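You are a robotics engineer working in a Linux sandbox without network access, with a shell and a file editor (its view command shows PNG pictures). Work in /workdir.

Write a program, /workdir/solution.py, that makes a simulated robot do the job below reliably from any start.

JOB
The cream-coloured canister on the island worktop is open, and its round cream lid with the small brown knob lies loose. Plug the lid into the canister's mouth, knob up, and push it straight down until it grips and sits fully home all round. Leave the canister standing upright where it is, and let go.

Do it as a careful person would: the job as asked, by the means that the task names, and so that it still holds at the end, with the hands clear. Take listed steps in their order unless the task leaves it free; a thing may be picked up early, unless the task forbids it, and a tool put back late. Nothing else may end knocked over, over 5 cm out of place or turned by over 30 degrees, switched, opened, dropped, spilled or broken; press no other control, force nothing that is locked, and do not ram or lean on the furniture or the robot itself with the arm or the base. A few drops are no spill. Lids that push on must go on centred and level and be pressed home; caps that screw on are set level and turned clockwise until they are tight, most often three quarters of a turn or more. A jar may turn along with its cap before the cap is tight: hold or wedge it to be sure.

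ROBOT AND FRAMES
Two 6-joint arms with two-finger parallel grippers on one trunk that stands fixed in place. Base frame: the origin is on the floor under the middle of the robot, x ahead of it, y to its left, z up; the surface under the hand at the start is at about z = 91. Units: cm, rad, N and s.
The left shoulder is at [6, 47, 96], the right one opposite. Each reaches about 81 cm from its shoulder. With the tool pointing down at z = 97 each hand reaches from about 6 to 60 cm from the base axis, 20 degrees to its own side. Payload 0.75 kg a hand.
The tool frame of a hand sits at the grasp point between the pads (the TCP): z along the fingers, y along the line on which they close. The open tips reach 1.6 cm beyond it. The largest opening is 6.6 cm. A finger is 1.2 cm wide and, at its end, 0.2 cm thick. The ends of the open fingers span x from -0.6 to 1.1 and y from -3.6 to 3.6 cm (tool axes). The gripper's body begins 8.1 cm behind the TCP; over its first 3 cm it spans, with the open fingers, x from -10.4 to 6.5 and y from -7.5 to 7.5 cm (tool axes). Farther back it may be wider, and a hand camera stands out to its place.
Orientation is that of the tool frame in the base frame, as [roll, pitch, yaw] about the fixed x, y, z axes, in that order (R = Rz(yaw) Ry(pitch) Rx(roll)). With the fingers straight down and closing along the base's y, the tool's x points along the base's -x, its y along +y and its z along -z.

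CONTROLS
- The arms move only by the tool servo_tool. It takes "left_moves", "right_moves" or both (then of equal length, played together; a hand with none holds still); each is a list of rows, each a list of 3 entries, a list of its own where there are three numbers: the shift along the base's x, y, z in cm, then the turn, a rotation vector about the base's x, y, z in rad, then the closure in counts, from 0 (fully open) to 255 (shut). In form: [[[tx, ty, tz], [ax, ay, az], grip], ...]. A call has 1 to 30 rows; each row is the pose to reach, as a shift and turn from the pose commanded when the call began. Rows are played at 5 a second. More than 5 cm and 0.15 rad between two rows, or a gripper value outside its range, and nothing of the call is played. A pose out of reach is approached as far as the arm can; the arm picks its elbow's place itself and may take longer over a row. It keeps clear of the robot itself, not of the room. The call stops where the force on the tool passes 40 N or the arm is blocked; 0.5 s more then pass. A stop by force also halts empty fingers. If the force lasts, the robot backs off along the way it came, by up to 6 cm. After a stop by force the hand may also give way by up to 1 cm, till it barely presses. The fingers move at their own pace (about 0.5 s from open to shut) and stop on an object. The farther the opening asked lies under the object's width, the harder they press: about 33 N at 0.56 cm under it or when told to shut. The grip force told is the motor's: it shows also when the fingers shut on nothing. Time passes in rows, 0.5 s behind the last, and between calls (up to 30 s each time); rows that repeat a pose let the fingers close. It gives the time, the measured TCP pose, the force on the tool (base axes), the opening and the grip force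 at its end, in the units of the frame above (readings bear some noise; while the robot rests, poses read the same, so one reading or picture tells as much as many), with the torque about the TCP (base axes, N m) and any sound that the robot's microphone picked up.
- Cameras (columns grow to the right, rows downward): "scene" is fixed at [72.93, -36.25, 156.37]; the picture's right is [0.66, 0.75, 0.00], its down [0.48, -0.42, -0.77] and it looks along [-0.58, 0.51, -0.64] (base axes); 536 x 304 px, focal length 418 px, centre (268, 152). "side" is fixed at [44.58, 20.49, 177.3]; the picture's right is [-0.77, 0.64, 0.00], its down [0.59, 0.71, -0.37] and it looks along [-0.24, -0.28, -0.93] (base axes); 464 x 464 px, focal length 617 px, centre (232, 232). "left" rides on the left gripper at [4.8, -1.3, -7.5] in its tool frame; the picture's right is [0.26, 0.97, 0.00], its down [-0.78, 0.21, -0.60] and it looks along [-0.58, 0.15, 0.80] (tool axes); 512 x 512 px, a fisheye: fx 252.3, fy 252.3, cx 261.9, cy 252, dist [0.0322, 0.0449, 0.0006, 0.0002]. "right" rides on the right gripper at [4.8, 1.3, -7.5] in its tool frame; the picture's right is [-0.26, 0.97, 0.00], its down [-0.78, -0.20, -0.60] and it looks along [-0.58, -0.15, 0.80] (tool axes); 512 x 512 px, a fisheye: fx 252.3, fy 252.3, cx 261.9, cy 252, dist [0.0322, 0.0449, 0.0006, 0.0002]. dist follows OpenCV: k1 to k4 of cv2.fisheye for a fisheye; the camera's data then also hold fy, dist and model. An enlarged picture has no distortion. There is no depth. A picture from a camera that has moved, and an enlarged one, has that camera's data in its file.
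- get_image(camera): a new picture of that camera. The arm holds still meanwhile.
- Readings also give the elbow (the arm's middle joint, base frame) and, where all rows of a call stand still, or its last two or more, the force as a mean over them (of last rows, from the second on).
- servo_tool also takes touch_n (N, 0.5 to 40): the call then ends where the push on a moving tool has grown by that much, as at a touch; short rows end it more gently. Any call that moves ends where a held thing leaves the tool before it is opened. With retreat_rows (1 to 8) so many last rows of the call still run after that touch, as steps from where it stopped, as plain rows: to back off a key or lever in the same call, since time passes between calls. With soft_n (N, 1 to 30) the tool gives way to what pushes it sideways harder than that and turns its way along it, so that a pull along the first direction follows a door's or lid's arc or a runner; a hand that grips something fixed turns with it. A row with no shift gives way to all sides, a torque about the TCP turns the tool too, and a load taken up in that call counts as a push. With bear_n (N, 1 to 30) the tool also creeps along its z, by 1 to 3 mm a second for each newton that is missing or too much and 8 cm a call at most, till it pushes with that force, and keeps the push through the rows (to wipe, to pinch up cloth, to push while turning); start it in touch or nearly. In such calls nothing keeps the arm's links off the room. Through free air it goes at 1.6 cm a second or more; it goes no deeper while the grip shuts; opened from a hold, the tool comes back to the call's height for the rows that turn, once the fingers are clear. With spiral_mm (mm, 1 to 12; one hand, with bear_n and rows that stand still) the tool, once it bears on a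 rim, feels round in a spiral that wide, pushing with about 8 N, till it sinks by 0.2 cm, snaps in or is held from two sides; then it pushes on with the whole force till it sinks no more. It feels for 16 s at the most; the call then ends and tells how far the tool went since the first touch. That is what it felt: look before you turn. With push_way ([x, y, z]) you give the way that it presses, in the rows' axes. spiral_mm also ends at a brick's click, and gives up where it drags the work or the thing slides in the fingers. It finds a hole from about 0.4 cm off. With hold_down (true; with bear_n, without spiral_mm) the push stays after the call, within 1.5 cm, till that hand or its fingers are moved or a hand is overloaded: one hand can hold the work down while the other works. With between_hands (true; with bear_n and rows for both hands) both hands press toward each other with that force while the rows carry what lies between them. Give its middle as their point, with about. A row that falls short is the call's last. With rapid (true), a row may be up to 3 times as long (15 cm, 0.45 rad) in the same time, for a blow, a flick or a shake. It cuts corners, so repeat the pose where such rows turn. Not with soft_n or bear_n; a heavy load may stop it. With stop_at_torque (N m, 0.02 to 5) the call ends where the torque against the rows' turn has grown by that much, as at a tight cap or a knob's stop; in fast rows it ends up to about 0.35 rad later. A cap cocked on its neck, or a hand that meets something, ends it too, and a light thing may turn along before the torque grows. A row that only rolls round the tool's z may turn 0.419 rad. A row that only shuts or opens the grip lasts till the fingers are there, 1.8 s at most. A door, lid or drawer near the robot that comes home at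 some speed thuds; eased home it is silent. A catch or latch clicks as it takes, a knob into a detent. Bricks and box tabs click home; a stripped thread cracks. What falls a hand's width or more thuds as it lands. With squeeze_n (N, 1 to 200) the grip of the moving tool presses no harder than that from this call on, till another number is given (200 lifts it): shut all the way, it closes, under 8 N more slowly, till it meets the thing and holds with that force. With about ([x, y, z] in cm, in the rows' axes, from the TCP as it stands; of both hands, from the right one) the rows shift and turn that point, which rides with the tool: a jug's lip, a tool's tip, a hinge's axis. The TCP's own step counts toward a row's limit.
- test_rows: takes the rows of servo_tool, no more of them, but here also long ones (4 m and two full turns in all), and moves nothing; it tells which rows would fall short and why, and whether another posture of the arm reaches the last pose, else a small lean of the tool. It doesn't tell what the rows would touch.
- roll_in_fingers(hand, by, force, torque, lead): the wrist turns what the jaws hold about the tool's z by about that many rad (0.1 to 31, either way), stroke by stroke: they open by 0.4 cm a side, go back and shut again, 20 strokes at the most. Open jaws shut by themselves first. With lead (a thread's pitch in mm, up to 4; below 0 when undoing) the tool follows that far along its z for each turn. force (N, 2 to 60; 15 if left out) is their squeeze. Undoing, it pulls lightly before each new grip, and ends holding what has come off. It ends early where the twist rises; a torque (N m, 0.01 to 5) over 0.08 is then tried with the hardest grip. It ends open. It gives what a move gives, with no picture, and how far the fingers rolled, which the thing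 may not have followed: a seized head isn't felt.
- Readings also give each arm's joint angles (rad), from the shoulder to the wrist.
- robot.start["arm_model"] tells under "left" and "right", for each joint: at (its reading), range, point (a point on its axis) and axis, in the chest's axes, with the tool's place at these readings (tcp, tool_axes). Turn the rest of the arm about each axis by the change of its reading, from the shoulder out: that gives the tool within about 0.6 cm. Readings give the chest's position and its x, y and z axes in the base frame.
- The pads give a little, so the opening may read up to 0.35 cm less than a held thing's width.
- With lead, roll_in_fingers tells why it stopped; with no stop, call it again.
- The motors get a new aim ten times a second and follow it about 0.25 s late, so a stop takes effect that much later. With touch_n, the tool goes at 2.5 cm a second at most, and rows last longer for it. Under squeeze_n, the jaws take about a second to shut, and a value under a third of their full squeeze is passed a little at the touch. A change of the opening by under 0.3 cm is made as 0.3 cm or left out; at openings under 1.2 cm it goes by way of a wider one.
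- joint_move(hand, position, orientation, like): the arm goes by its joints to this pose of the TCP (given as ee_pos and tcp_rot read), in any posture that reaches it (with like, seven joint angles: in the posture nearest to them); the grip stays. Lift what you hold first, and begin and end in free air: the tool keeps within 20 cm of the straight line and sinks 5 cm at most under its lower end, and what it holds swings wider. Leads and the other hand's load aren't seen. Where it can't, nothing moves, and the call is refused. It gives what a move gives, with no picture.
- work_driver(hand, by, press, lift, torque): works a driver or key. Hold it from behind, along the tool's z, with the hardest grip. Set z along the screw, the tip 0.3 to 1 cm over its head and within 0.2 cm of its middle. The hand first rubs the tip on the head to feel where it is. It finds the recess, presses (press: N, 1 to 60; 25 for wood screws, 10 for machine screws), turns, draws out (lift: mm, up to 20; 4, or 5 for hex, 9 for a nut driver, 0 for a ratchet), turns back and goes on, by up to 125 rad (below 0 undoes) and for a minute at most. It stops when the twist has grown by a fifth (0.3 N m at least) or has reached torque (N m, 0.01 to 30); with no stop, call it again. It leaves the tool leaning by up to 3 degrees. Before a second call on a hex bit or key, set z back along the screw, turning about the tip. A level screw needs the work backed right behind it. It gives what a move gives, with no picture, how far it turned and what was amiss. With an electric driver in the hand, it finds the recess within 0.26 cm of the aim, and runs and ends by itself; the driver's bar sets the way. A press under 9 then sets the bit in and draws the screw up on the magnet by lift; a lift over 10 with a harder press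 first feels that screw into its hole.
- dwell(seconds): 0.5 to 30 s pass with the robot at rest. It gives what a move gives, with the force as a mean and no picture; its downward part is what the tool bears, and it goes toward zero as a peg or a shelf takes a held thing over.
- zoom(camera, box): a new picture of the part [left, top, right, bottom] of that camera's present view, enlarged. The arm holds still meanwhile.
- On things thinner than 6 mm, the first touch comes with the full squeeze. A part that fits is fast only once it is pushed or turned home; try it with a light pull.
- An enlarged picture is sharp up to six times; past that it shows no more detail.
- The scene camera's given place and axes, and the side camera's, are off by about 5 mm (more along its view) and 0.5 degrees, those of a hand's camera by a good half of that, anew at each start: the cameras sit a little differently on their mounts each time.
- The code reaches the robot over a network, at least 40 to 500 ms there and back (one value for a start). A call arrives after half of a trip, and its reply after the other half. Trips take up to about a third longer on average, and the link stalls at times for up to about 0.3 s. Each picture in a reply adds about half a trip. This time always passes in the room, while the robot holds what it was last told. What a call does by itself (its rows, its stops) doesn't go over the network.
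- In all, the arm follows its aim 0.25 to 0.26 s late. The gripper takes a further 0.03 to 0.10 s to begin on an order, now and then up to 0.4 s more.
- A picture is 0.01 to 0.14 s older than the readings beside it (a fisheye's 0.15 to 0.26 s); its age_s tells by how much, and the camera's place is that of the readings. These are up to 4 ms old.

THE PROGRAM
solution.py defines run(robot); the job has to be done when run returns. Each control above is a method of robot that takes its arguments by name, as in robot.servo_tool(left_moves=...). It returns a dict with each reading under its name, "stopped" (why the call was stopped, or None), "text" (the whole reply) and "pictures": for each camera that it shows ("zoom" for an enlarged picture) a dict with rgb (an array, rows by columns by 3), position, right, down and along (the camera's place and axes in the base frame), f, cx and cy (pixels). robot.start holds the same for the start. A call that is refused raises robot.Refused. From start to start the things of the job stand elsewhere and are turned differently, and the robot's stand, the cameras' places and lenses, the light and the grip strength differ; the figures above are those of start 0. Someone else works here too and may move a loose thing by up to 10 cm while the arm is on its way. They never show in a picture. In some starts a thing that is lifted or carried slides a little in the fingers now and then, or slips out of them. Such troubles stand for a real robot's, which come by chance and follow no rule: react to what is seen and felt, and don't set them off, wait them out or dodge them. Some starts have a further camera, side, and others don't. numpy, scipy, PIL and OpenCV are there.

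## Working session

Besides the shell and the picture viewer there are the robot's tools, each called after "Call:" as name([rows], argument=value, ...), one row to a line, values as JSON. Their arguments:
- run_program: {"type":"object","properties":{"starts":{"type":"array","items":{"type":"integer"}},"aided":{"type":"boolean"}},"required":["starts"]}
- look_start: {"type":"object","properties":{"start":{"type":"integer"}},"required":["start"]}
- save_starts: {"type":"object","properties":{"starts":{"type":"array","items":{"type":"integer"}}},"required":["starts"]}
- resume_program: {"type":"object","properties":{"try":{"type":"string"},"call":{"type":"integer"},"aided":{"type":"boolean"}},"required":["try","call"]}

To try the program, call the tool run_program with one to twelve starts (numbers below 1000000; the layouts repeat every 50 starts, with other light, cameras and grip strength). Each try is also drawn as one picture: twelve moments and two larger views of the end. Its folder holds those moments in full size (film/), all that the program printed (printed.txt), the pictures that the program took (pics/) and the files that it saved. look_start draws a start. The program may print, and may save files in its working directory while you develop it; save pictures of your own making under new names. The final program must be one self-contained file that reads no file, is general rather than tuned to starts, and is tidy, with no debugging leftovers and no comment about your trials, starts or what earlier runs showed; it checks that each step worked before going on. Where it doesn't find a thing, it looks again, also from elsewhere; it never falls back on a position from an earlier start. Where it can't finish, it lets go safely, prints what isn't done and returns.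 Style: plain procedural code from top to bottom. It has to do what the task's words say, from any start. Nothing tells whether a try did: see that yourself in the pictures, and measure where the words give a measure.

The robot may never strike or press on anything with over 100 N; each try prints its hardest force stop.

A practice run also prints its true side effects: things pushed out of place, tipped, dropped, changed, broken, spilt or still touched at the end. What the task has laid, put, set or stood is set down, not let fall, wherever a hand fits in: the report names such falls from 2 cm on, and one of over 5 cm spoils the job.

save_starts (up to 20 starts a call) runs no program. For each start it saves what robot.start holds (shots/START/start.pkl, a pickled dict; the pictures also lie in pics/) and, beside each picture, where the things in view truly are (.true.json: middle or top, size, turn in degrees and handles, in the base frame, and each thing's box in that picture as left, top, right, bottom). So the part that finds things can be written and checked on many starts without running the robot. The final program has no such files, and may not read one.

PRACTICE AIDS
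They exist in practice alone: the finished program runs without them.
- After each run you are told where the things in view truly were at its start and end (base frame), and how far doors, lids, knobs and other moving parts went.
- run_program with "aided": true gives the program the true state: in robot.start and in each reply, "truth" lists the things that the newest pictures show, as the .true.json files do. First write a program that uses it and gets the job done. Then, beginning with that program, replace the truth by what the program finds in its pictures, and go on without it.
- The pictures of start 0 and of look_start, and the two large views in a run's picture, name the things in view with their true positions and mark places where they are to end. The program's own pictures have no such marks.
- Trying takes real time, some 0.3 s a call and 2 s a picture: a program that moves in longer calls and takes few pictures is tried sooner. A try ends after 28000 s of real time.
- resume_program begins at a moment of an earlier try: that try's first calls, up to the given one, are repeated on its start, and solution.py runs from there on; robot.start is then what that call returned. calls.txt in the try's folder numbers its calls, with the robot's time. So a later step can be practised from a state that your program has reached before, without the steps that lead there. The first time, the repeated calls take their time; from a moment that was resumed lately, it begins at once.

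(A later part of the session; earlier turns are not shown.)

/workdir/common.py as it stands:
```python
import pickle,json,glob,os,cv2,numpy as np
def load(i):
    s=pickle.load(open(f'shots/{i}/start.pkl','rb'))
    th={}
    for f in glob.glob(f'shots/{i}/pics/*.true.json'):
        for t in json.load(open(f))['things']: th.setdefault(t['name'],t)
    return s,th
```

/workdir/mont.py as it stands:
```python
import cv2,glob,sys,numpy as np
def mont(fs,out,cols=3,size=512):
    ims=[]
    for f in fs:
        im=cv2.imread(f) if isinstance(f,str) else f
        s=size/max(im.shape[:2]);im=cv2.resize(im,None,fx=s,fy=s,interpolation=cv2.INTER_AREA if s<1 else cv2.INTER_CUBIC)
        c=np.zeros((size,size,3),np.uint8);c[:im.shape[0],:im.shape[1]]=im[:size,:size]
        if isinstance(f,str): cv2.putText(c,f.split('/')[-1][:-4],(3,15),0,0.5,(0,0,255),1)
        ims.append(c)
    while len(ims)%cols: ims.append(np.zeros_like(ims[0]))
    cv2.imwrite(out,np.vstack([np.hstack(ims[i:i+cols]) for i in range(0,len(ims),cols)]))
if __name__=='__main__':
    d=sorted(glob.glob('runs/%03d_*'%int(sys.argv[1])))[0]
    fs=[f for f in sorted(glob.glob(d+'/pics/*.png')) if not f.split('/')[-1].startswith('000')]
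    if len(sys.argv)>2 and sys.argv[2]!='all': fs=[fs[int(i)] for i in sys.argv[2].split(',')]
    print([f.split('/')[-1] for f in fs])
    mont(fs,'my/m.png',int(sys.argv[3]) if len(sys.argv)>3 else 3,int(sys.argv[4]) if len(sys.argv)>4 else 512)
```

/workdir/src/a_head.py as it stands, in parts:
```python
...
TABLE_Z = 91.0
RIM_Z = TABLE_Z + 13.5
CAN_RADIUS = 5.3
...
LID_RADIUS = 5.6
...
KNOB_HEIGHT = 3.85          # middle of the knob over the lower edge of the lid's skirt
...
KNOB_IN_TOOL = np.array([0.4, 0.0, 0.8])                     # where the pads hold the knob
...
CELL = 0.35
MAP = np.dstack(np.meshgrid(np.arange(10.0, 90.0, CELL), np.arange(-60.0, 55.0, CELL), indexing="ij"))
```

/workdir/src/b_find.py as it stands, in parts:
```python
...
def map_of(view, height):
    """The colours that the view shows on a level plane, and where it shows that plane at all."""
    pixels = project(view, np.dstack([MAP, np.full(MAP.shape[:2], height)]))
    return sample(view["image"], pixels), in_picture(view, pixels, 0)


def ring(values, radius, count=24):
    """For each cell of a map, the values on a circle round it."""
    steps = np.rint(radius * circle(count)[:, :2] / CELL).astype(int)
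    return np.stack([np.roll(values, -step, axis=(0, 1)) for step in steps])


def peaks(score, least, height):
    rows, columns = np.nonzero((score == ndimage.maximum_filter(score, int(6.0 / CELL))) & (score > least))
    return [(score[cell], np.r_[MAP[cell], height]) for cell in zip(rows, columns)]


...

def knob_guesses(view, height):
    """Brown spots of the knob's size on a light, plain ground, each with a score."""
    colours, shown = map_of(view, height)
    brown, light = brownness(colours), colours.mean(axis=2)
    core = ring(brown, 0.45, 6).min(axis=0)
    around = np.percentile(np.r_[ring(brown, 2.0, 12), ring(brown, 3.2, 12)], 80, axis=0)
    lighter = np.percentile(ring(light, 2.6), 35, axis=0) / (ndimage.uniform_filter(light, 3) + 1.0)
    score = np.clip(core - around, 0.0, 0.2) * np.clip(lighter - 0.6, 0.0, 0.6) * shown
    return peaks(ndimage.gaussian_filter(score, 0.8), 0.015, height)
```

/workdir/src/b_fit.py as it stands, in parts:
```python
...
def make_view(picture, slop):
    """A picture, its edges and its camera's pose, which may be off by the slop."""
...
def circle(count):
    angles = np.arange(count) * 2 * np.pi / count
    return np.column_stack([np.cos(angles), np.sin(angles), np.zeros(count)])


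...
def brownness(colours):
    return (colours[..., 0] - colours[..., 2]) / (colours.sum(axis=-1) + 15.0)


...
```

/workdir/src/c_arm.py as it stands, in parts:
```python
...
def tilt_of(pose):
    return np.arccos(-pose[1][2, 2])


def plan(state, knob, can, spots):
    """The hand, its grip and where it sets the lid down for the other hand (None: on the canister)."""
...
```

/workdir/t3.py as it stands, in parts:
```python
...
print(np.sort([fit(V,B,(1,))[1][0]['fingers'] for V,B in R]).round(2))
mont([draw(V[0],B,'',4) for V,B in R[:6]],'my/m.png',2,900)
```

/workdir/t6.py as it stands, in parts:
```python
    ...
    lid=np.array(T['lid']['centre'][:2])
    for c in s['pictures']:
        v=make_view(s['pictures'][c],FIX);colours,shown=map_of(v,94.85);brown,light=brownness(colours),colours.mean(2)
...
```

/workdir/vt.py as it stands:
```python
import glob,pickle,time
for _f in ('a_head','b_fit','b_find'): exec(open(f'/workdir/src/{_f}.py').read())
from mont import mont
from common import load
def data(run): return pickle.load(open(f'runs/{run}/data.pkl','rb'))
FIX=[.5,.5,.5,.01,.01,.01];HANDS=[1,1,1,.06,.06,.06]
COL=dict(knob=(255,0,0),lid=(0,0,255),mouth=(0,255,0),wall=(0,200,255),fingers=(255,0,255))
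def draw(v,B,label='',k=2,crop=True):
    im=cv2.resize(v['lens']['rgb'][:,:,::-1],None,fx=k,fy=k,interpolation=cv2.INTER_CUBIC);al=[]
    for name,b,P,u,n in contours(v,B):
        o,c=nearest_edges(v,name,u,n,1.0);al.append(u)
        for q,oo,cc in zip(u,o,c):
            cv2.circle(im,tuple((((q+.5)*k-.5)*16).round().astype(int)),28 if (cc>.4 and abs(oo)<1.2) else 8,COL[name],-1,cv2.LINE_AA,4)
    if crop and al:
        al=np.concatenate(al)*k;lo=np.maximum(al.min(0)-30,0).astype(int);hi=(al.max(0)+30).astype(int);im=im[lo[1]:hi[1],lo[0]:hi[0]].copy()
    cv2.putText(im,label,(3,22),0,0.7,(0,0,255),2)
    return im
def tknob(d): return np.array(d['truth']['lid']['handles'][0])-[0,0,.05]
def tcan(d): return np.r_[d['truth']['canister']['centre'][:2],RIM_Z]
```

```bash
cd /workdir; for s in 21 27 41 5; do echo == $s; grep -E "^(low|in |pressed|more|eased|open|off|down|carried)" runs/012_start$s/printed.txt | cut -c1-190; done; python3 t1.py high
```

```text
== 21
low 32.8 right span51.6 F [18.3, 13.8, 3.9] w 1.97 lid [53.8, -6.4, 108.1] 3 can [53.8, -6.5, 97.7] 0 
lower 39.0 right span51.2 F [-2.4, -2.8, 2.5] w 1.97 lid [53.7, -6.6, 107.3] 6 can [53.8, -6.5, 97.7] 0 
in 0.1 [-0.03  0.18  0.45] 40.0 right span51.1 F [-2.2, 0.3, 4.7] w 1.97 lid [53.7, -6.4, 107.2] 6 can [53.8, -6.5, 97.8] 0 
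in -0.4 [0.06 0.01 0.25] 40.9 right span50.9 F [2.1, 2.2, 10.7] w 1.97 lid [53.8, -6.5, 107.0] 3 can [53.9, -6.6, 97.9] 1 
in -0.9 [-0.04  0.05 -1.41] 41.9 right span50.4 F [-0.3, 1.2, 6.6] w 2.0 lid [53.9, -6.6, 105.5] 2 can [53.9, -6.6, 97.7] 0 
pressed 0.5 43.3 right span50.3 F [2.0, 1.5, 11.6] w 2.0 lid [53.9, -6.5, 105.3] 1 can [53.9, -6.6, 97.8] 0 snap
more 44.0 right span50.2 F [1.3, 4.4, 13.8] w 2.0 lid [53.9, -6.5, 105.3] 1 can [53.9, -6.5, 97.8] 0 
eased 45.2 right span50.2 F [-3.6, -2.7, 6.4] w 2.0 lid [53.9, -6.5, 105.3] 1 can [53.9, -6.5, 97.8] 0 
open 46.8 right span50.2 F [-2.9, -2.6, 6.3] w 6.53 lid [52.9, -5.4, 105.7] 7 can [53.4, -6.0, 98.2] 6 
off 48.0 right span48.0 F [15.2, 10.5, 2.0] w 6.59 lid [54.3, -6.9, 105.3] 0 can [54.3, -6.9, 97.7] 0 
== 27
carried 30.1 left span39.5 F [10.6, -11.1, -0.3] w 1.96 lid [37.5, 10.2, 94.7] 2 can [41.8, -10.3, 97.7] 0 
down 34.2 left span38.0 F [-9.8, 10.8, 5.2] w 1.99 lid [37.2, 10.0, 93.2] 0 can [41.8, -10.3, 97.7] 0 
off 36.6 left span37.5 F [9.5, -9.7, -0.5] w 6.57 lid [36.3, 9.3, 93.2] 0 can [41.8, -10.3, 97.7] 0 
low 67.9 right span47.9 F [8.8, 7.6, 0.0] w 1.99 lid [41.8, -10.4, 108.1] 2 can [41.8, -10.3, 97.7] 0 
lower 74.0 right span47.4 F [11.4, 12.5, 3.7] w 1.99 lid [41.8, -10.2, 107.0] 2 can [41.8, -10.3, 97.7] 0 
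in 0.1 [-0.11 -0.04 -0.03] 74.8 right span47.1 F [12.9, 14.1, 5.5] w 1.99 lid [41.7, -10.4, 106.6] 2 can [41.8, -10.3, 97.7] 0 
in -0.4 [-0.06 -0.06 -0.63] 76.0 right span46.7 F [6.9, 7.0, 5.8] w 1.99 lid [41.8, -10.4, 106.0] 2 can [41.8, -10.3, 97.7] 0 
in -0.9 [-0.1  -0.02 -0.99] 77.0 right span46.4 F [1.6, 1.9, 3.4] w 1.99 lid [41.7, -10.4, 105.7] 2 can [41.8, -10.3, 97.7] 0 
pressed 1.0 79.0 right span45.9 F [8.5, 7.6, 14.0] w 1.99 lid [41.8, -10.3, 105.3] 0 can [41.8, -10.3, 97.7] 0 snap
more 79.8 right span45.7 F [7.1, 6.0, 14.8] w 1.99 lid [41.8, -10.3, 105.3] 0 can [41.8, -10.3, 97.7] 0 
eased 81.0 right span45.9 F [-5.5, -7.2, -4.4] w 1.99 lid [41.7, -10.4, 105.3] 1 can [41.7, -10.4, 97.8] 1 
open 82.2 right span45.9 F [-5.0, -4.8, -0.8] w 6.55 lid [42.2, -10.7, 105.5] 2 can [42.0, -10.5, 97.9] 2 
off 83.6 right span46.7 F [0.2, 2.0, -8.1] w 6.58 lid [41.8, -10.4, 105.3] 0 can [41.8, -10.4, 97.7] 0 
== 41
low 35.2 right span51.2 F [19.9, 9.7, 1.7] w 1.96 lid [61.9, -15.4, 108.0] 1 can [61.9, -15.5, 97.7] 0 
lower 42.0 right span50.9 F [-16.8, -9.1, -5.2] w 1.96 lid [61.9, -15.6, 106.9] 0 can [61.9, -15.5, 97.7] 0 
in 0.1 [0.08 0.09 0.27] 43.0 right span50.8 F [7.6, 3.2, 2.1] w 1.96 lid [62.0, -15.4, 107.0] 1 can [61.9, -15.5, 97.7] 0 
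in -0.4 [-0.03  0.06 -0.46] 44.1 right span50.4 F [10.9, 6.4, 3.5] w 1.96 lid [61.8, -15.4, 106.3] 1 can [61.8, -15.5, 97.7] 0 
in -0.9 [-0.03 -0.06 -0.79] 45.1 right span50.2 F [4.3, 1.3, 5.4] w 1.96 lid [61.8, -15.5, 106.0] 1 can [61.8, -15.5, 97.7] 0 
pressed 1.5 48.3 right span49.6 F [6.8, 4.4, 7.9] w 1.96 lid [61.8, -15.5, 105.3] 0 can [61.8, -15.5, 97.8] 0 snap
more 49.1 right span49.5 F [10.6, 3.3, 11.6] w 1.96 lid [61.8, -15.5, 105.3] 0 can [61.8, -15.5, 97.7] 0 
eased 50.4 right span49.8 F [-5.4, -3.2, -1.2] w 1.96 lid [61.8, -15.6, 105.3] 0 can [61.8, -15.5, 97.8] 0 
open 51.4 right span49.8 F [-5.2, -4.6, -0.4] w 6.58 lid [61.8, -15.5, 105.3] 0 can [61.8, -15.5, 97.7] 0 
off 52.7 right span47.2 F [15.4, 8.9, 2.0] w 6.58 lid [61.8, -15.5, 105.3] 0 can [61.8, -15.5, 97.7] 0 
== 5
low 31.0 right span36.4 F [8.3, 6.0, 2.5] w 1.97 lid [42.0, -27.2, 107.9] 1 can [42.0, -27.1, 97.7] 0 
lower 37.1 right span35.9 F [-2.1, 1.3, 0.7] w 1.97 lid [42.0, -27.0, 107.2] 1 can [42.0, -27.1, 97.7] 0 
in 0.1 [ 0.11  0.05 -0.02] 38.0 right span35.6 F [-0.2, 2.4, 8.7] w 1.97 lid [42.2, -27.0, 106.7] 0 can [42.0, -27.1, 97.7] 0 
in -0.4 [ 0.02 -0.11 -0.46] 38.8 right span35.4 F [4.8, 5.1, 5.7] w 1.97 lid [42.0, -27.2, 106.3] 1 can [42.0, -27.1, 97.7] 0 
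in -0.9 [ 0.11 -0.11 -0.96] 39.8 right span34.9 F [0.7, -0.4, 5.6] w 1.97 lid [42.1, -27.2, 105.8] 1 can [42.1, -27.2, 97.7] 0 
pressed 1.0 41.6 right span34.3 F [2.8, 0.7, 11.8] w 1.97 lid [42.2, -27.2, 105.3] 1 can [42.1, -27.2, 97.8] 0 snap
more 42.4 right span34.1 F [4.1, 0.4, 16.6] w 1.97 lid [42.3, -27.1, 105.3] 1 can [42.2, -27.2, 97.8] 1 
eased 43.6 right span34.3 F [-5.6, -2.9, -2.8] w 1.97 lid [42.1, -27.2, 105.3] 0 can [42.1, -27.2, 97.8] 0 
open 45.6 right span34.3 F [0.0, -0.2, 1.6] w 6.6 lid [42.1, -27.2, 105.3] 0 can [42.1, -27.2, 97.7] 0 
off 46.8 right span35.0 F [1.9, 1.3, -7.5] w 6.6 lid [42.1, -27.2, 105.3] 0 can [42.1, -27.2, 97.7] 0 
0 high init [-0.5 -0.1  0.2] err [-0.02 -0.03  0.02] tilt 3.1 3 can [-0.1  0.1] [[56, 94, 98, 77], [44, 83, 98, 96], [77, 79, 98, 99]] 0.49 0.8s
0 low init [-0.5 -0.1  0.1] err [-0.05  0.02  0.04] tilt 2.1 2 can [-0.   0.2] [[52, 89, 98, 80], [50, 80, 98, 96], [83, 77, 99, 99]] 0.48 0.8s
2 high init [-0.2  0.  -0.1] err [0.05 0.04 0.01] tilt 2.2 2 can [-0.1 -0.2] [[17, 79, 90, 50], [70, 85, 98, 94], [73, 51, 22, 22]] 0.34 0.8s
2 low init [-0.2  0.  -0.2] err [-0.7   0.25 -1.06] tilt 0.6 1 can [0.2 0.4] [[41, 74, 8, 2], [65, 84, 98, 58], [0, 18, 0, 19]] 0.34 0.7s
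5 high init [ 0.2 -0.  -0.4] err [0.   0.   0.02] tilt 2.9 3 can [0.3 0.2] [[22, 76, 90, 90], [75, 92, 99, 91], [94, 69, 0, 0]] 0.40 0.8s
5 low init [ 0.1  0.  -0.3] err [-0.05  0.04  0.08] tilt 1.1 1 can [0.3 0.3] [[31, 92, 98, 90], [72, 91, 99, 92], [95, 71, 0, 0]] 0.40 0.7s
21 high init [ 0.1 -0.3 -0.2] err [ 0.03 -0.02  0.05] tilt 2.5 3 can [-0.5  0.1] [[46, 86, 98, 78], [85, 75, 99, 99], [49, 50, 24, 50]] 0.39 0.8s
21 low init [ 0.1 -0.2 -0.2] err [-0.05  0.05  0.18] tilt 2.3 3 can [-0.4 -0.5] [[58, 81, 99, 82], [90, 65, 0, 99], [0, 13, 11, 6]] 0.41 0.8s
27 high init [-0.1 -0.4 -0.4] err [-0.03 -0.01 -0.  ] tilt 2.5 3 can [-0.2 -0. ] [[48, 86, 90, 69], [82, 84, 99, 86], [58, 74, 97, 97]] 0.50 0.8s
27 low init [-0.1 -0.4 -0.4] err [-0.02 -0.05 -0.04] tilt 2.1 2 can [-0.3  0. ] [[31, 88, 94, 67], [89, 86, 99, 92], [61, 71, 98, 99]] 0.49 0.8s
41 high init [ 0.7 -0.8 -0.5] err [0.02 0.04 0.01] tilt 0.4 2 can [-0.1 -0. ] [[20, 91, 45, 2], [45, 72, 98, 87], [34, 66, 99, 80]] 0.24 0.8s
41 low init [ 0.7 -0.9 -0.4] err [0.   0.01 0.05] tilt 1.0 1 can [ 0.1 -0.4] [[40, 83, 98, 85], [48, 70, 98, 90], [66, 69, 99, 81]] 0.23 0.8s
```

```bash
cd /workdir; python3 - <<'E'
s=open('src/b_find.py').read()
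a=s.index('def knob_guesses')
s=s[:a]+'''def knob_guesses(view, height):
    """Brown spots of the knob's size on a lighter, plain ground, each with a score."""
    colours, shown = map_of(view, height)
    brown, light = brownness(colours), colours.mean(axis=2)
    around = np.concatenate([ring(brown, radius, 12) for radius in (2.0, 3.0, 4.0)])
    ground = np.median(around, axis=0)
    core = ring(brown, 0.45, 6).min(axis=0) - ground
    score = np.minimum(core, 0.32 - core).clip(0.0, 0.12) - 2.0 * np.abs(around - ground).mean(axis=0)
    return peaks(score * shown * (np.median(ring(light, 3.0, 12), axis=0) > 1.1 * light), 0.03, height)


def bare_worktop(view, things):
    """Which cells of the map the view shows as the plain, light surface that the things stand on."""
    colours, shown = map_of(view, TABLE_Z)
    light = np.log(cv2.GaussianBlur(colours, (0, 0), 1.0) + 12.0)
    rough = np.hypot(*np.gradient(light, axis=(0, 1))).max(axis=2) > 0.018
    patches, count = ndimage.label(shown & ~rough & (colours.mean(axis=2) > 0.55 * np.percentile(colours[shown], 85)))
    beside = np.any([np.abs(np.linalg.norm(MAP - thing[:2], axis=2) - 9.0) < 1.5 for thing in things], axis=0)
    votes = np.bincount(patches[beside], minlength=count + 1)
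    votes[0] = 0
    return (patches == votes.argmax()) & (patches > 0)


def free_spots(views, knob, can):
    """Places for the knob at which the lid would lie on bare worktop."""
    bare = np.any([bare_worktop(view, (knob, can)) for view in views], axis=0)
    bare |= np.linalg.norm(MAP - knob[:2], axis=2) < LID_RADIUS + 2.5
    bare = ndimage.binary_closing(bare, iterations=3)
    roomy = ndimage.distance_transform_edt(bare) * CELL > LID_RADIUS + 1.5
    roomy &= (np.linalg.norm(MAP - can[:2], axis=2) > 13.0) & (np.linalg.norm(MAP - knob[:2], axis=2) < 30.0)
    return [np.r_[spot, TABLE_Z + KNOB_HEIGHT] for spot in MAP[::6, ::6][roomy[::6, ::6]]]
'''
open('src/b_find.py','w').write(s)
E
cat > t7.py <<'E'
from vt import *
import sys
ims=[]
for i in map(int,sys.argv[1].split(',')):
    s,T=load(i);V=[make_view(p,FIX) for p in s['pictures'].values()];names=list(s['pictures'])
    can=np.r_[T['canister']['centre'][:2],RIM_Z]
    G=sorted([g for v,n in zip(V,names) if n[0]=='s' for g in knob_guesses(v,94.85)],key=lambda g:-g[0])
    knob=np.r_[T['lid']['centre'][:2],94.85] if 'lid' in T else G[0][1]
    sp=free_spots(V,knob,can)
    for v,n in zip(V,names):
        c,sh=map_of(v,TABLE_Z);b=bare_worktop(v,(knob,can));im=(c[:,:,::-1]*sh[...,None]).astype(np.uint8).copy()
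        im[b]=(im[b]*[.7,1,.7]).astype(np.uint8)
        for p in sp: cv2.circle(im,tuple(np.rint((p[:2]-MAP[0,0])/CELL).astype(int)[::-1].tolist()),1,(0,0,255),-1)
        cv2.putText(im,f'{i} {n}',(3,15),0,.5,(0,255,255));ims.append(im)
    while len(ims)%4: ims.append(ims[-1]*0)
cv2.imwrite('my/m.png',np.vstack([np.hstack(ims[i:i+4]) for i in range(0,len(ims),4)]))
E
python3 t7.py 0,4,27,30,34,36,40
```

```text
(no output)
```

View /workdir/my/m.png

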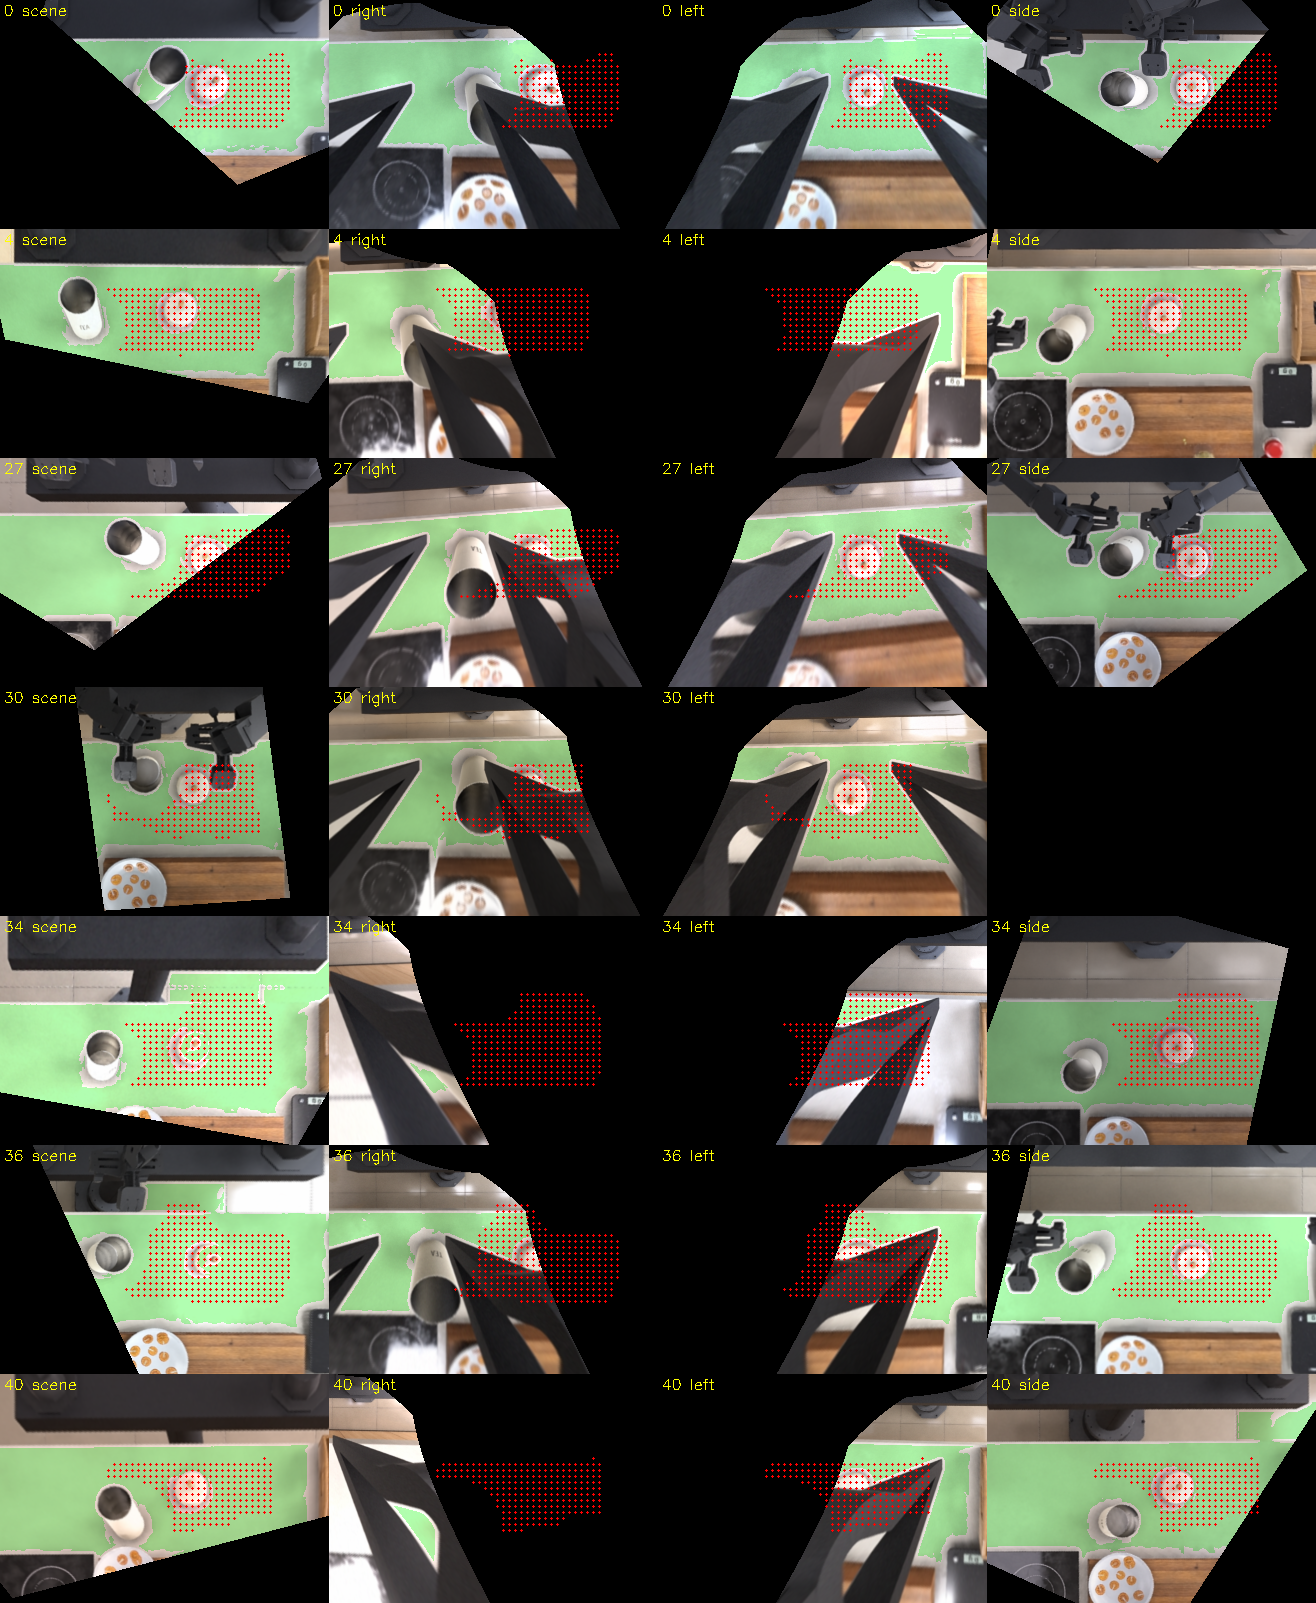

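```bash
cd /workdir; python3 - <<'E'
s=open('src/b_find.py').read()
a=s.index('def bare_worktop')
s=s[:a]+'''def bare_worktop(view, things):
    """Which cells of the map the view shows as the plain, light surface that the things stand on."""
    colours, shown = map_of(view, TABLE_Z)
    light = np.log(cv2.GaussianBlur(colours, (0, 0), 1.0) + 12.0)
    plain = shown & (np.hypot(*np.gradient(light, axis=(0, 1))).max(axis=2) < 0.018)
    plain &= colours.mean(axis=2) > 0.55 * np.percentile(colours[shown], 85)
    patches, count = ndimage.label(ndimage.distance_transform_edt(plain) * CELL > 2.5)
    beside = np.any([np.linalg.norm(MAP - thing[:2], axis=2) < 12.0 for thing in things], axis=0)
    votes = np.bincount(patches[beside & (patches > 0)], minlength=count + 1)
    if votes.max() * CELL ** 2 < 10.0:
        return np.zeros_like(plain)
    return ndimage.distance_transform_edt(patches != votes.argmax()) * CELL < 2.5


def free_spots(views, knob, can):
    """Places for the knob at which the lid would lie on bare worktop, no nearer its edge than the things are."""
    from_lid, from_can = np.linalg.norm(MAP - knob[:2], axis=2), np.linalg.norm(MAP - can[:2], axis=2)
    bare = np.any([bare_worktop(view, (knob, can)) for view in views], axis=0)
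    bare = ndimage.binary_closing(bare | (from_lid < LID_RADIUS + 3.0) | (from_can < CAN_RADIUS + 3.0), iterations=4)
    roomy = ndimage.distance_transform_edt(bare) * CELL > LID_RADIUS + 1.5
    roomy &= (from_can > 13.0) & (from_lid < 30.0) & (MAP[:, :, 0] > min(knob[0], can[0]) - 4.0)
    return [np.r_[spot, TABLE_Z + KNOB_HEIGHT] for spot in MAP[::6, ::6][roomy[::6, ::6]]]
'''
open('src/b_find.py','w').write(s)
E
cat > t8.py <<'E'
from vt import *
exec(open('src/c_arm.py').read())
for i in range(50):
    s,T=load(i);V=[make_view(p,FIX) for p in s['pictures'].values()];names=list(s['pictures'])
    can=np.r_[T['canister']['centre'][:2],RIM_Z]
    G=sorted([g for v,n in zip(V,names) if n[0]=='s' for g in knob_guesses(v,94.85)],key=lambda g:-g[0])
    knob=np.r_[T['lid']['centre'][:2],94.85] if 'lid' in T else G[0][1]
    sp=free_spots(V,knob,can)
    st={'reading':s,'model':s['arm_model'],'chest':np.array(s['chest position'])}
    o=f"{i} lid {knob[:2].round()} can {can[:2].round()} g {[ (int(g[0]*1000),int(np.linalg.norm(g[1]-knob))) for g in G[:4]]} n {len(sp)} edge {min(p[0] for p in sp)-knob[0]+16.5:.0f}"
    t=time.time()
    try:
        h,g,l=plan(st,knob,can,sp);o+=f" {h} {np.degrees(tilt_of(g)):.0f} {l and l[0][:2].round()}"
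        if l:
            k=l[0]+l[1]@KNOB_IN_TOOL;h,g,l=plan(st,k,can,sp);o+=f" -> {h} {np.degrees(tilt_of(g)):.0f} {l and l[0][:2].round()}"
    except Setback: o+=' FAIL'
    print(o,'%.0fs'%(time.time()-t),np.round(s['left_ee_pos']),np.round(s['right_ee_pos']))
E
python3 t8.py
```

```text
0 lid [40. 12.] can [41. -9.] g [(115, 0), (111, 0), (49, 17)] n 152 edge 14 left 64 None 1s [ 28.   8. 115.] [ 31. -17. 115.]
1 lid [40. 22.] can [41. -4.] g [(104, 0), (96, 0), (86, 39), (64, 34)] n 150 edge 14 left 52 None 0s [ 26.  13. 115.] [ 30. -47. 116.]
2 lid [55. 17.] can [ 45. -10.] g [(113, 0), (107, 0)] n 278 edge 9 left 64 None 1s [ 28.   8. 115.] [ 25. -14. 115.]
3 lid [45. 12.] can [ 39. -14.] g [(117, 0), (107, 0), (55, 33), (45, 38)] n 251 edge 9 left 40 [37.  9.] -> right 40 None 2s [ 28.   8. 115.] [ 26. -12. 117.]
4 lid [40.  2.] can [ 45. -30.] g [(111, 0), (109, 1), (66, 36), (63, 40)] n 185 edge 14 right 40 None 0s [ 30.  47. 116.] [ 34. -38. 115.]
5 lid [50.  7.] can [ 42. -27.] g [(110, 0), (95, 1), (44, 48)] n 280 edge 8 right 52 None 0s [ 30.  47. 116.] [ 28. -21. 115.]
6 lid [50. 12.] can [39. -4.] g [(114, 0), (113, 0), (50, 39)] n 202 edge 8 left 46 None 0s [ 27.  12. 115.] [ 26. -12. 115.]
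7 lid [40. 12.] can [ 46. -12.] g [(114, 0), (106, 1), (90, 36), (77, 35)] n 107 edge 14 right 46 None 0s [ 28.   9. 115.] [ 26. -12. 115.]
8 lid [40. 12.] can [ 34. -16.] g [(112, 0), (85, 36), (79, 0), (67, 43)] n 184 edge 10 right 52 None 2s [ 28.   9. 115.] [ 28. -22. 115.]
9 lid [45. 17.] can [51. -6.] g [(112, 1), (106, 0), (47, 37), (37, 34)] n 130 edge 13 left 40 [41. 12.] -> right 52 None 0s [ 27.  11. 115.] [ 26. -13. 115.]
10 lid [45. 12.] can [ 52. -22.] g [(112, 0), (110, 0), (87, 39), (73, 35)] n 215 edge 13 right 58 None 1s [ 28.   8. 115.] [ 28. -22. 115.]
11 lid [50. 12.] can [ 38. -15.] g [(114, 0), (100, 1), (79, 39), (74, 44)] n 253 edge 8 left 64 None 2s [ 30.  47. 116.] [ 29. -20. 115.]
12 lid [50. 12.] can [ 53. -20.] g [(115, 1), (113, 0), (72, 36), (72, 40)] n 178 edge 14 left 40 [48.  3.] -> right 40 None 1s [ 28.   8. 115.] [ 31. -18. 115.]
13 lid [50. 17.] can [ 47. -19.] g [(110, 0), (92, 0), (87, 38), (54, 39)] n 334 edge 10 left 40 [43.  5.] -> right 40 None 1s [ 28.   7. 115.] [ 26. -13. 115.]
14 lid [50. 12.] can [ 49. -14.] g [(107, 0), (103, 1), (60, 35)] n 207 edge 12 left 40 [46.  7.] -> right 46 None 1s [ 27.  11. 115.] [ 26. -14. 118.]
15 lid [40. 12.] can [ 30. -20.] g [(112, 0), (108, 0), (81, 45), (72, 28)] n 280 edge 7 left 40 [33. 12.] -> right 40 None 2s [ 30.  47. 116.] [ 31. -28. 115.]
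16 lid [50. 12.] can [ 47. -20.] g [(114, 1), (113, 0), (73, 44), (68, 44)] n 213 edge 10 left 40 [43.  5.] -> right 40 None 1s [ 30.  47. 116.] [ 30. -19. 115.]
17 lid [50. 12.] can [ 39. -18.] g [(114, 0), (79, 0), (73, 44), (70, 43)] n 275 edge 8 left 40 [41.  9.] -> right 40 None 2s [ 30.  47. 116.] [ 26. -14. 115.]
18 lid [55.  7.] can [47. -9.] g [(113, 0), (113, 0)] n 299 edge 7 left 40 [46. 12.] -> right 58 None 2s [ 27.  10. 115.] [ 26. -14. 115.]
19 lid [40. 12.] can [ 51. -18.] g [(113, 0), (110, 0), (83, 36), (79, 40)] n 195 edge 14 right 46 None 0s [ 30.  47. 116.] [ 29. -20. 115.]
20 lid [50. 11.] can [ 58. -19.] g [(99, 0), (85, 39), (80, 1), (76, 36)] n 216 edge 13 right 58 None 1s [ 30.  47. 116.] [ 23. -68. 115.]
21 lid [45. 12.] can [54. -6.] g [(112, 0), (109, 0), (81, 39), (79, 35)] n 131 edge 13 right 58 None 0s [ 27.  12. 115.] [ 26. -12. 115.]
22 lid [40. 12.] can [49. -8.] g [(90, 0), (72, 40), (68, 43), (65, 36)] n 150 edge 14 right 46 None 0s [ 26.  12. 115.] [ 31. -17. 115.]
23 lid [40. 12.] can [32. -9.] g [(116, 0), (79, 35), (74, 39), (71, 42)] n 189 edge 10 left 52 None 0s [ 28.   9. 115.] [ 26. -13. 117.]
24 lid [50.  7.] can [ 52. -15.] g [(105, 0), (96, 0), (87, 36), (62, 43)] n 123 edge 14 right 52 None 1s [ 30.  47. 116.] [ 30. -19. 115.]
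25 lid [45.  7.] can [54. -7.] g [(93, 0), (85, 0), (72, 45), (71, 39)] n 167 edge 13 right 52 None 1s [ 27.  11. 115.] [ 25. -66. 115.]
26 lid [45. 17.] can [46. -9.] g [(112, 0), (106, 1), (76, 36), (52, 39)] n 98 edge 13 left 64 None 0s [ 26.  12. 115.] [ 26. -12. 115.]
27 lid [45. 12.] can [ 42. -10.] g [(108, 0), (94, 0), (78, 53), (76, 37)] n 184 edge 11 left 64 None 1s [ 27.  10. 115.] [ 27. -11. 115.]
28 lid [45. 12.] can [40. -3.] g [(107, 1), (102, 0), (36, 27)] n 194 edge 9 left 46 None 0s [ 26.  13. 115.] [ 28.  -8. 115.]
29 lid [50.  7.] can [ 54. -13.] g [(111, 0), (109, 1), (71, 45), (64, 40)] n 158 edge 14 right 52 None 1s [ 28.   8. 115.] [ 23. -68. 114.]
30 lid [45.  7.] can [ 39. -10.] g [(110, 0), (81, 39), (69, 35), (67, 34)] n 192 edge 11 left 64 None 1s [ 28.   7. 115.] [ 26. -13. 115.]
31 lid [50. 12.] can [ 58. -18.] g [(110, 0), (101, 0), (73, 40), (72, 36)] n 181 edge 14 right 58 None 1s [ 28.   8. 115.] [ 23. -68. 115.]
32 lid [45. 17.] can [51. -9.] g [(107, 0), (98, 0), (85, 39), (77, 35)] n 173 edge 13 left 40 [41.  9.] -> right 46 None 1s [ 28.   9. 115.] [ 26. -65. 114.]
33 lid [50. 12.] can [ 59. -18.] g [(111, 0), (108, 0), (85, 39), (85, 42)] n 197 edge 14 right 58 None 1s [ 27.  10. 115.] [ 29. -21. 115.]
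34 lid [55.  6.] can [ 61. -25.] g [(112, 0), (95, 1), (85, 36), (64, 34)] n 208 edge 13 right 58 None 1s [ 30.  47. 116.] [ 21. -69. 115.]
35 lid [50.  7.] can [ 45. -26.] g [(112, 0), (97, 0), (74, 36), (67, 44)] n 267 edge 8 right 52 None 0s [ 30.  47. 116.] [ 28. -21. 115.]
36 lid [50. 12.] can [ 49. -24.] g [(110, 0), (102, 0), (81, 40), (80, 36)] n 245 edge 12 left 40 [46.  3.] -> right 40 None 1s [ 30.  47. 116.] [ 32. -27. 115.]
37 lid [45. 17.] can [ 57. -13.] g [(115, 0), (104, 0), (78, 36), (70, 39)] n 180 edge 13 left 40 [41. 12.] -> right 52 None 1s [ 26.  12. 115.] [ 25. -66. 114.]
38 lid [55. 12.] can [ 62. -18.] g [(112, 1), (103, 0), (78, 35), (69, 42)] n 181 edge 13 left 40 [52.  3.] -> right 52 None 1s [ 28.   9. 115.] [ 23. -68. 115.]
39 lid [45. 12.] can [ 49. -12.] g [(109, 0), (106, 0), (78, 39), (77, 44)] n 173 edge 13 right 58 None 1s [ 27.   9. 115.] [ 24. -67. 114.]
40 lid [51.  7.] can [ 62. -15.] g [(105, 0), (103, 1), (83, 49), (77, 39)] n 149 edge 14 right 58 None 0s [ 30.  47. 116.] [ 23. -68. 114.]
41 lid [50. 12.] can [ 62. -16.] g [(112, 0), (94, 1), (76, 38), (51, 29)] n 150 edge 14 right 64 None 0s [ 30.  47. 116.] [ 31. -18. 115.]
42 lid [45.  7.] can [ 44. -11.] g [(109, 0), (99, 0), (77, 36), (71, 52)] n 142 edge 13 right 52 None 1s [ 27.  10. 115.] [ 30. -19. 115.]
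43 lid [45. 12.] can [45. -3.] g [(111, 0), (76, 38), (75, 1), (71, 41)] n 122 edge 13 left 58 None 0s [ 27.  11. 115.] [ 28.  -9. 115.]
44 lid [50. 17.] can [41.  3.] g [(107, 0), (87, 0)] n 260 edge 8 left 40 None 0s [ 28.  22. 115.] [ 28.  -8. 115.]
45 lid [50. 12.] can [ 58. -17.] g [(110, 0), (97, 1), (85, 39), (83, 36)] n 189 edge 14 right 58 None 1s [ 28.   7. 115.] [ 29. -21. 115.]
46 lid [50. 17.] can [ 56. -10.] g [(103, 0), (92, 35), (89, 0), (77, 44)] n 167 edge 14 left 40 [48.  7.] -> right 52 None 0s [ 28.   9. 115.] [ 25. -66. 114.]
47 lid [50.  7.] can [ 44. -24.] g [(116, 0), (114, 0), (78, 38), (50, 35)] n 262 edge 8 right 52 None 0s [ 30.  47. 116.] [ 29. -20. 115.]
48 lid [50.  7.] can [ 40. -19.] g [(114, 1), (102, 0), (96, 35), (48, 34)] n 270 edge 8 right 58 None 2s [ 30.  47. 116.] [ 29. -21. 115.]
49 lid [50.  7.] can [ 52. -26.] g [(114, 0), (107, 0), (76, 35), (64, 38)] n 195 edge 14 right 52 None 0s [ 30.  47. 116.] [ 20. -70. 114.]
```

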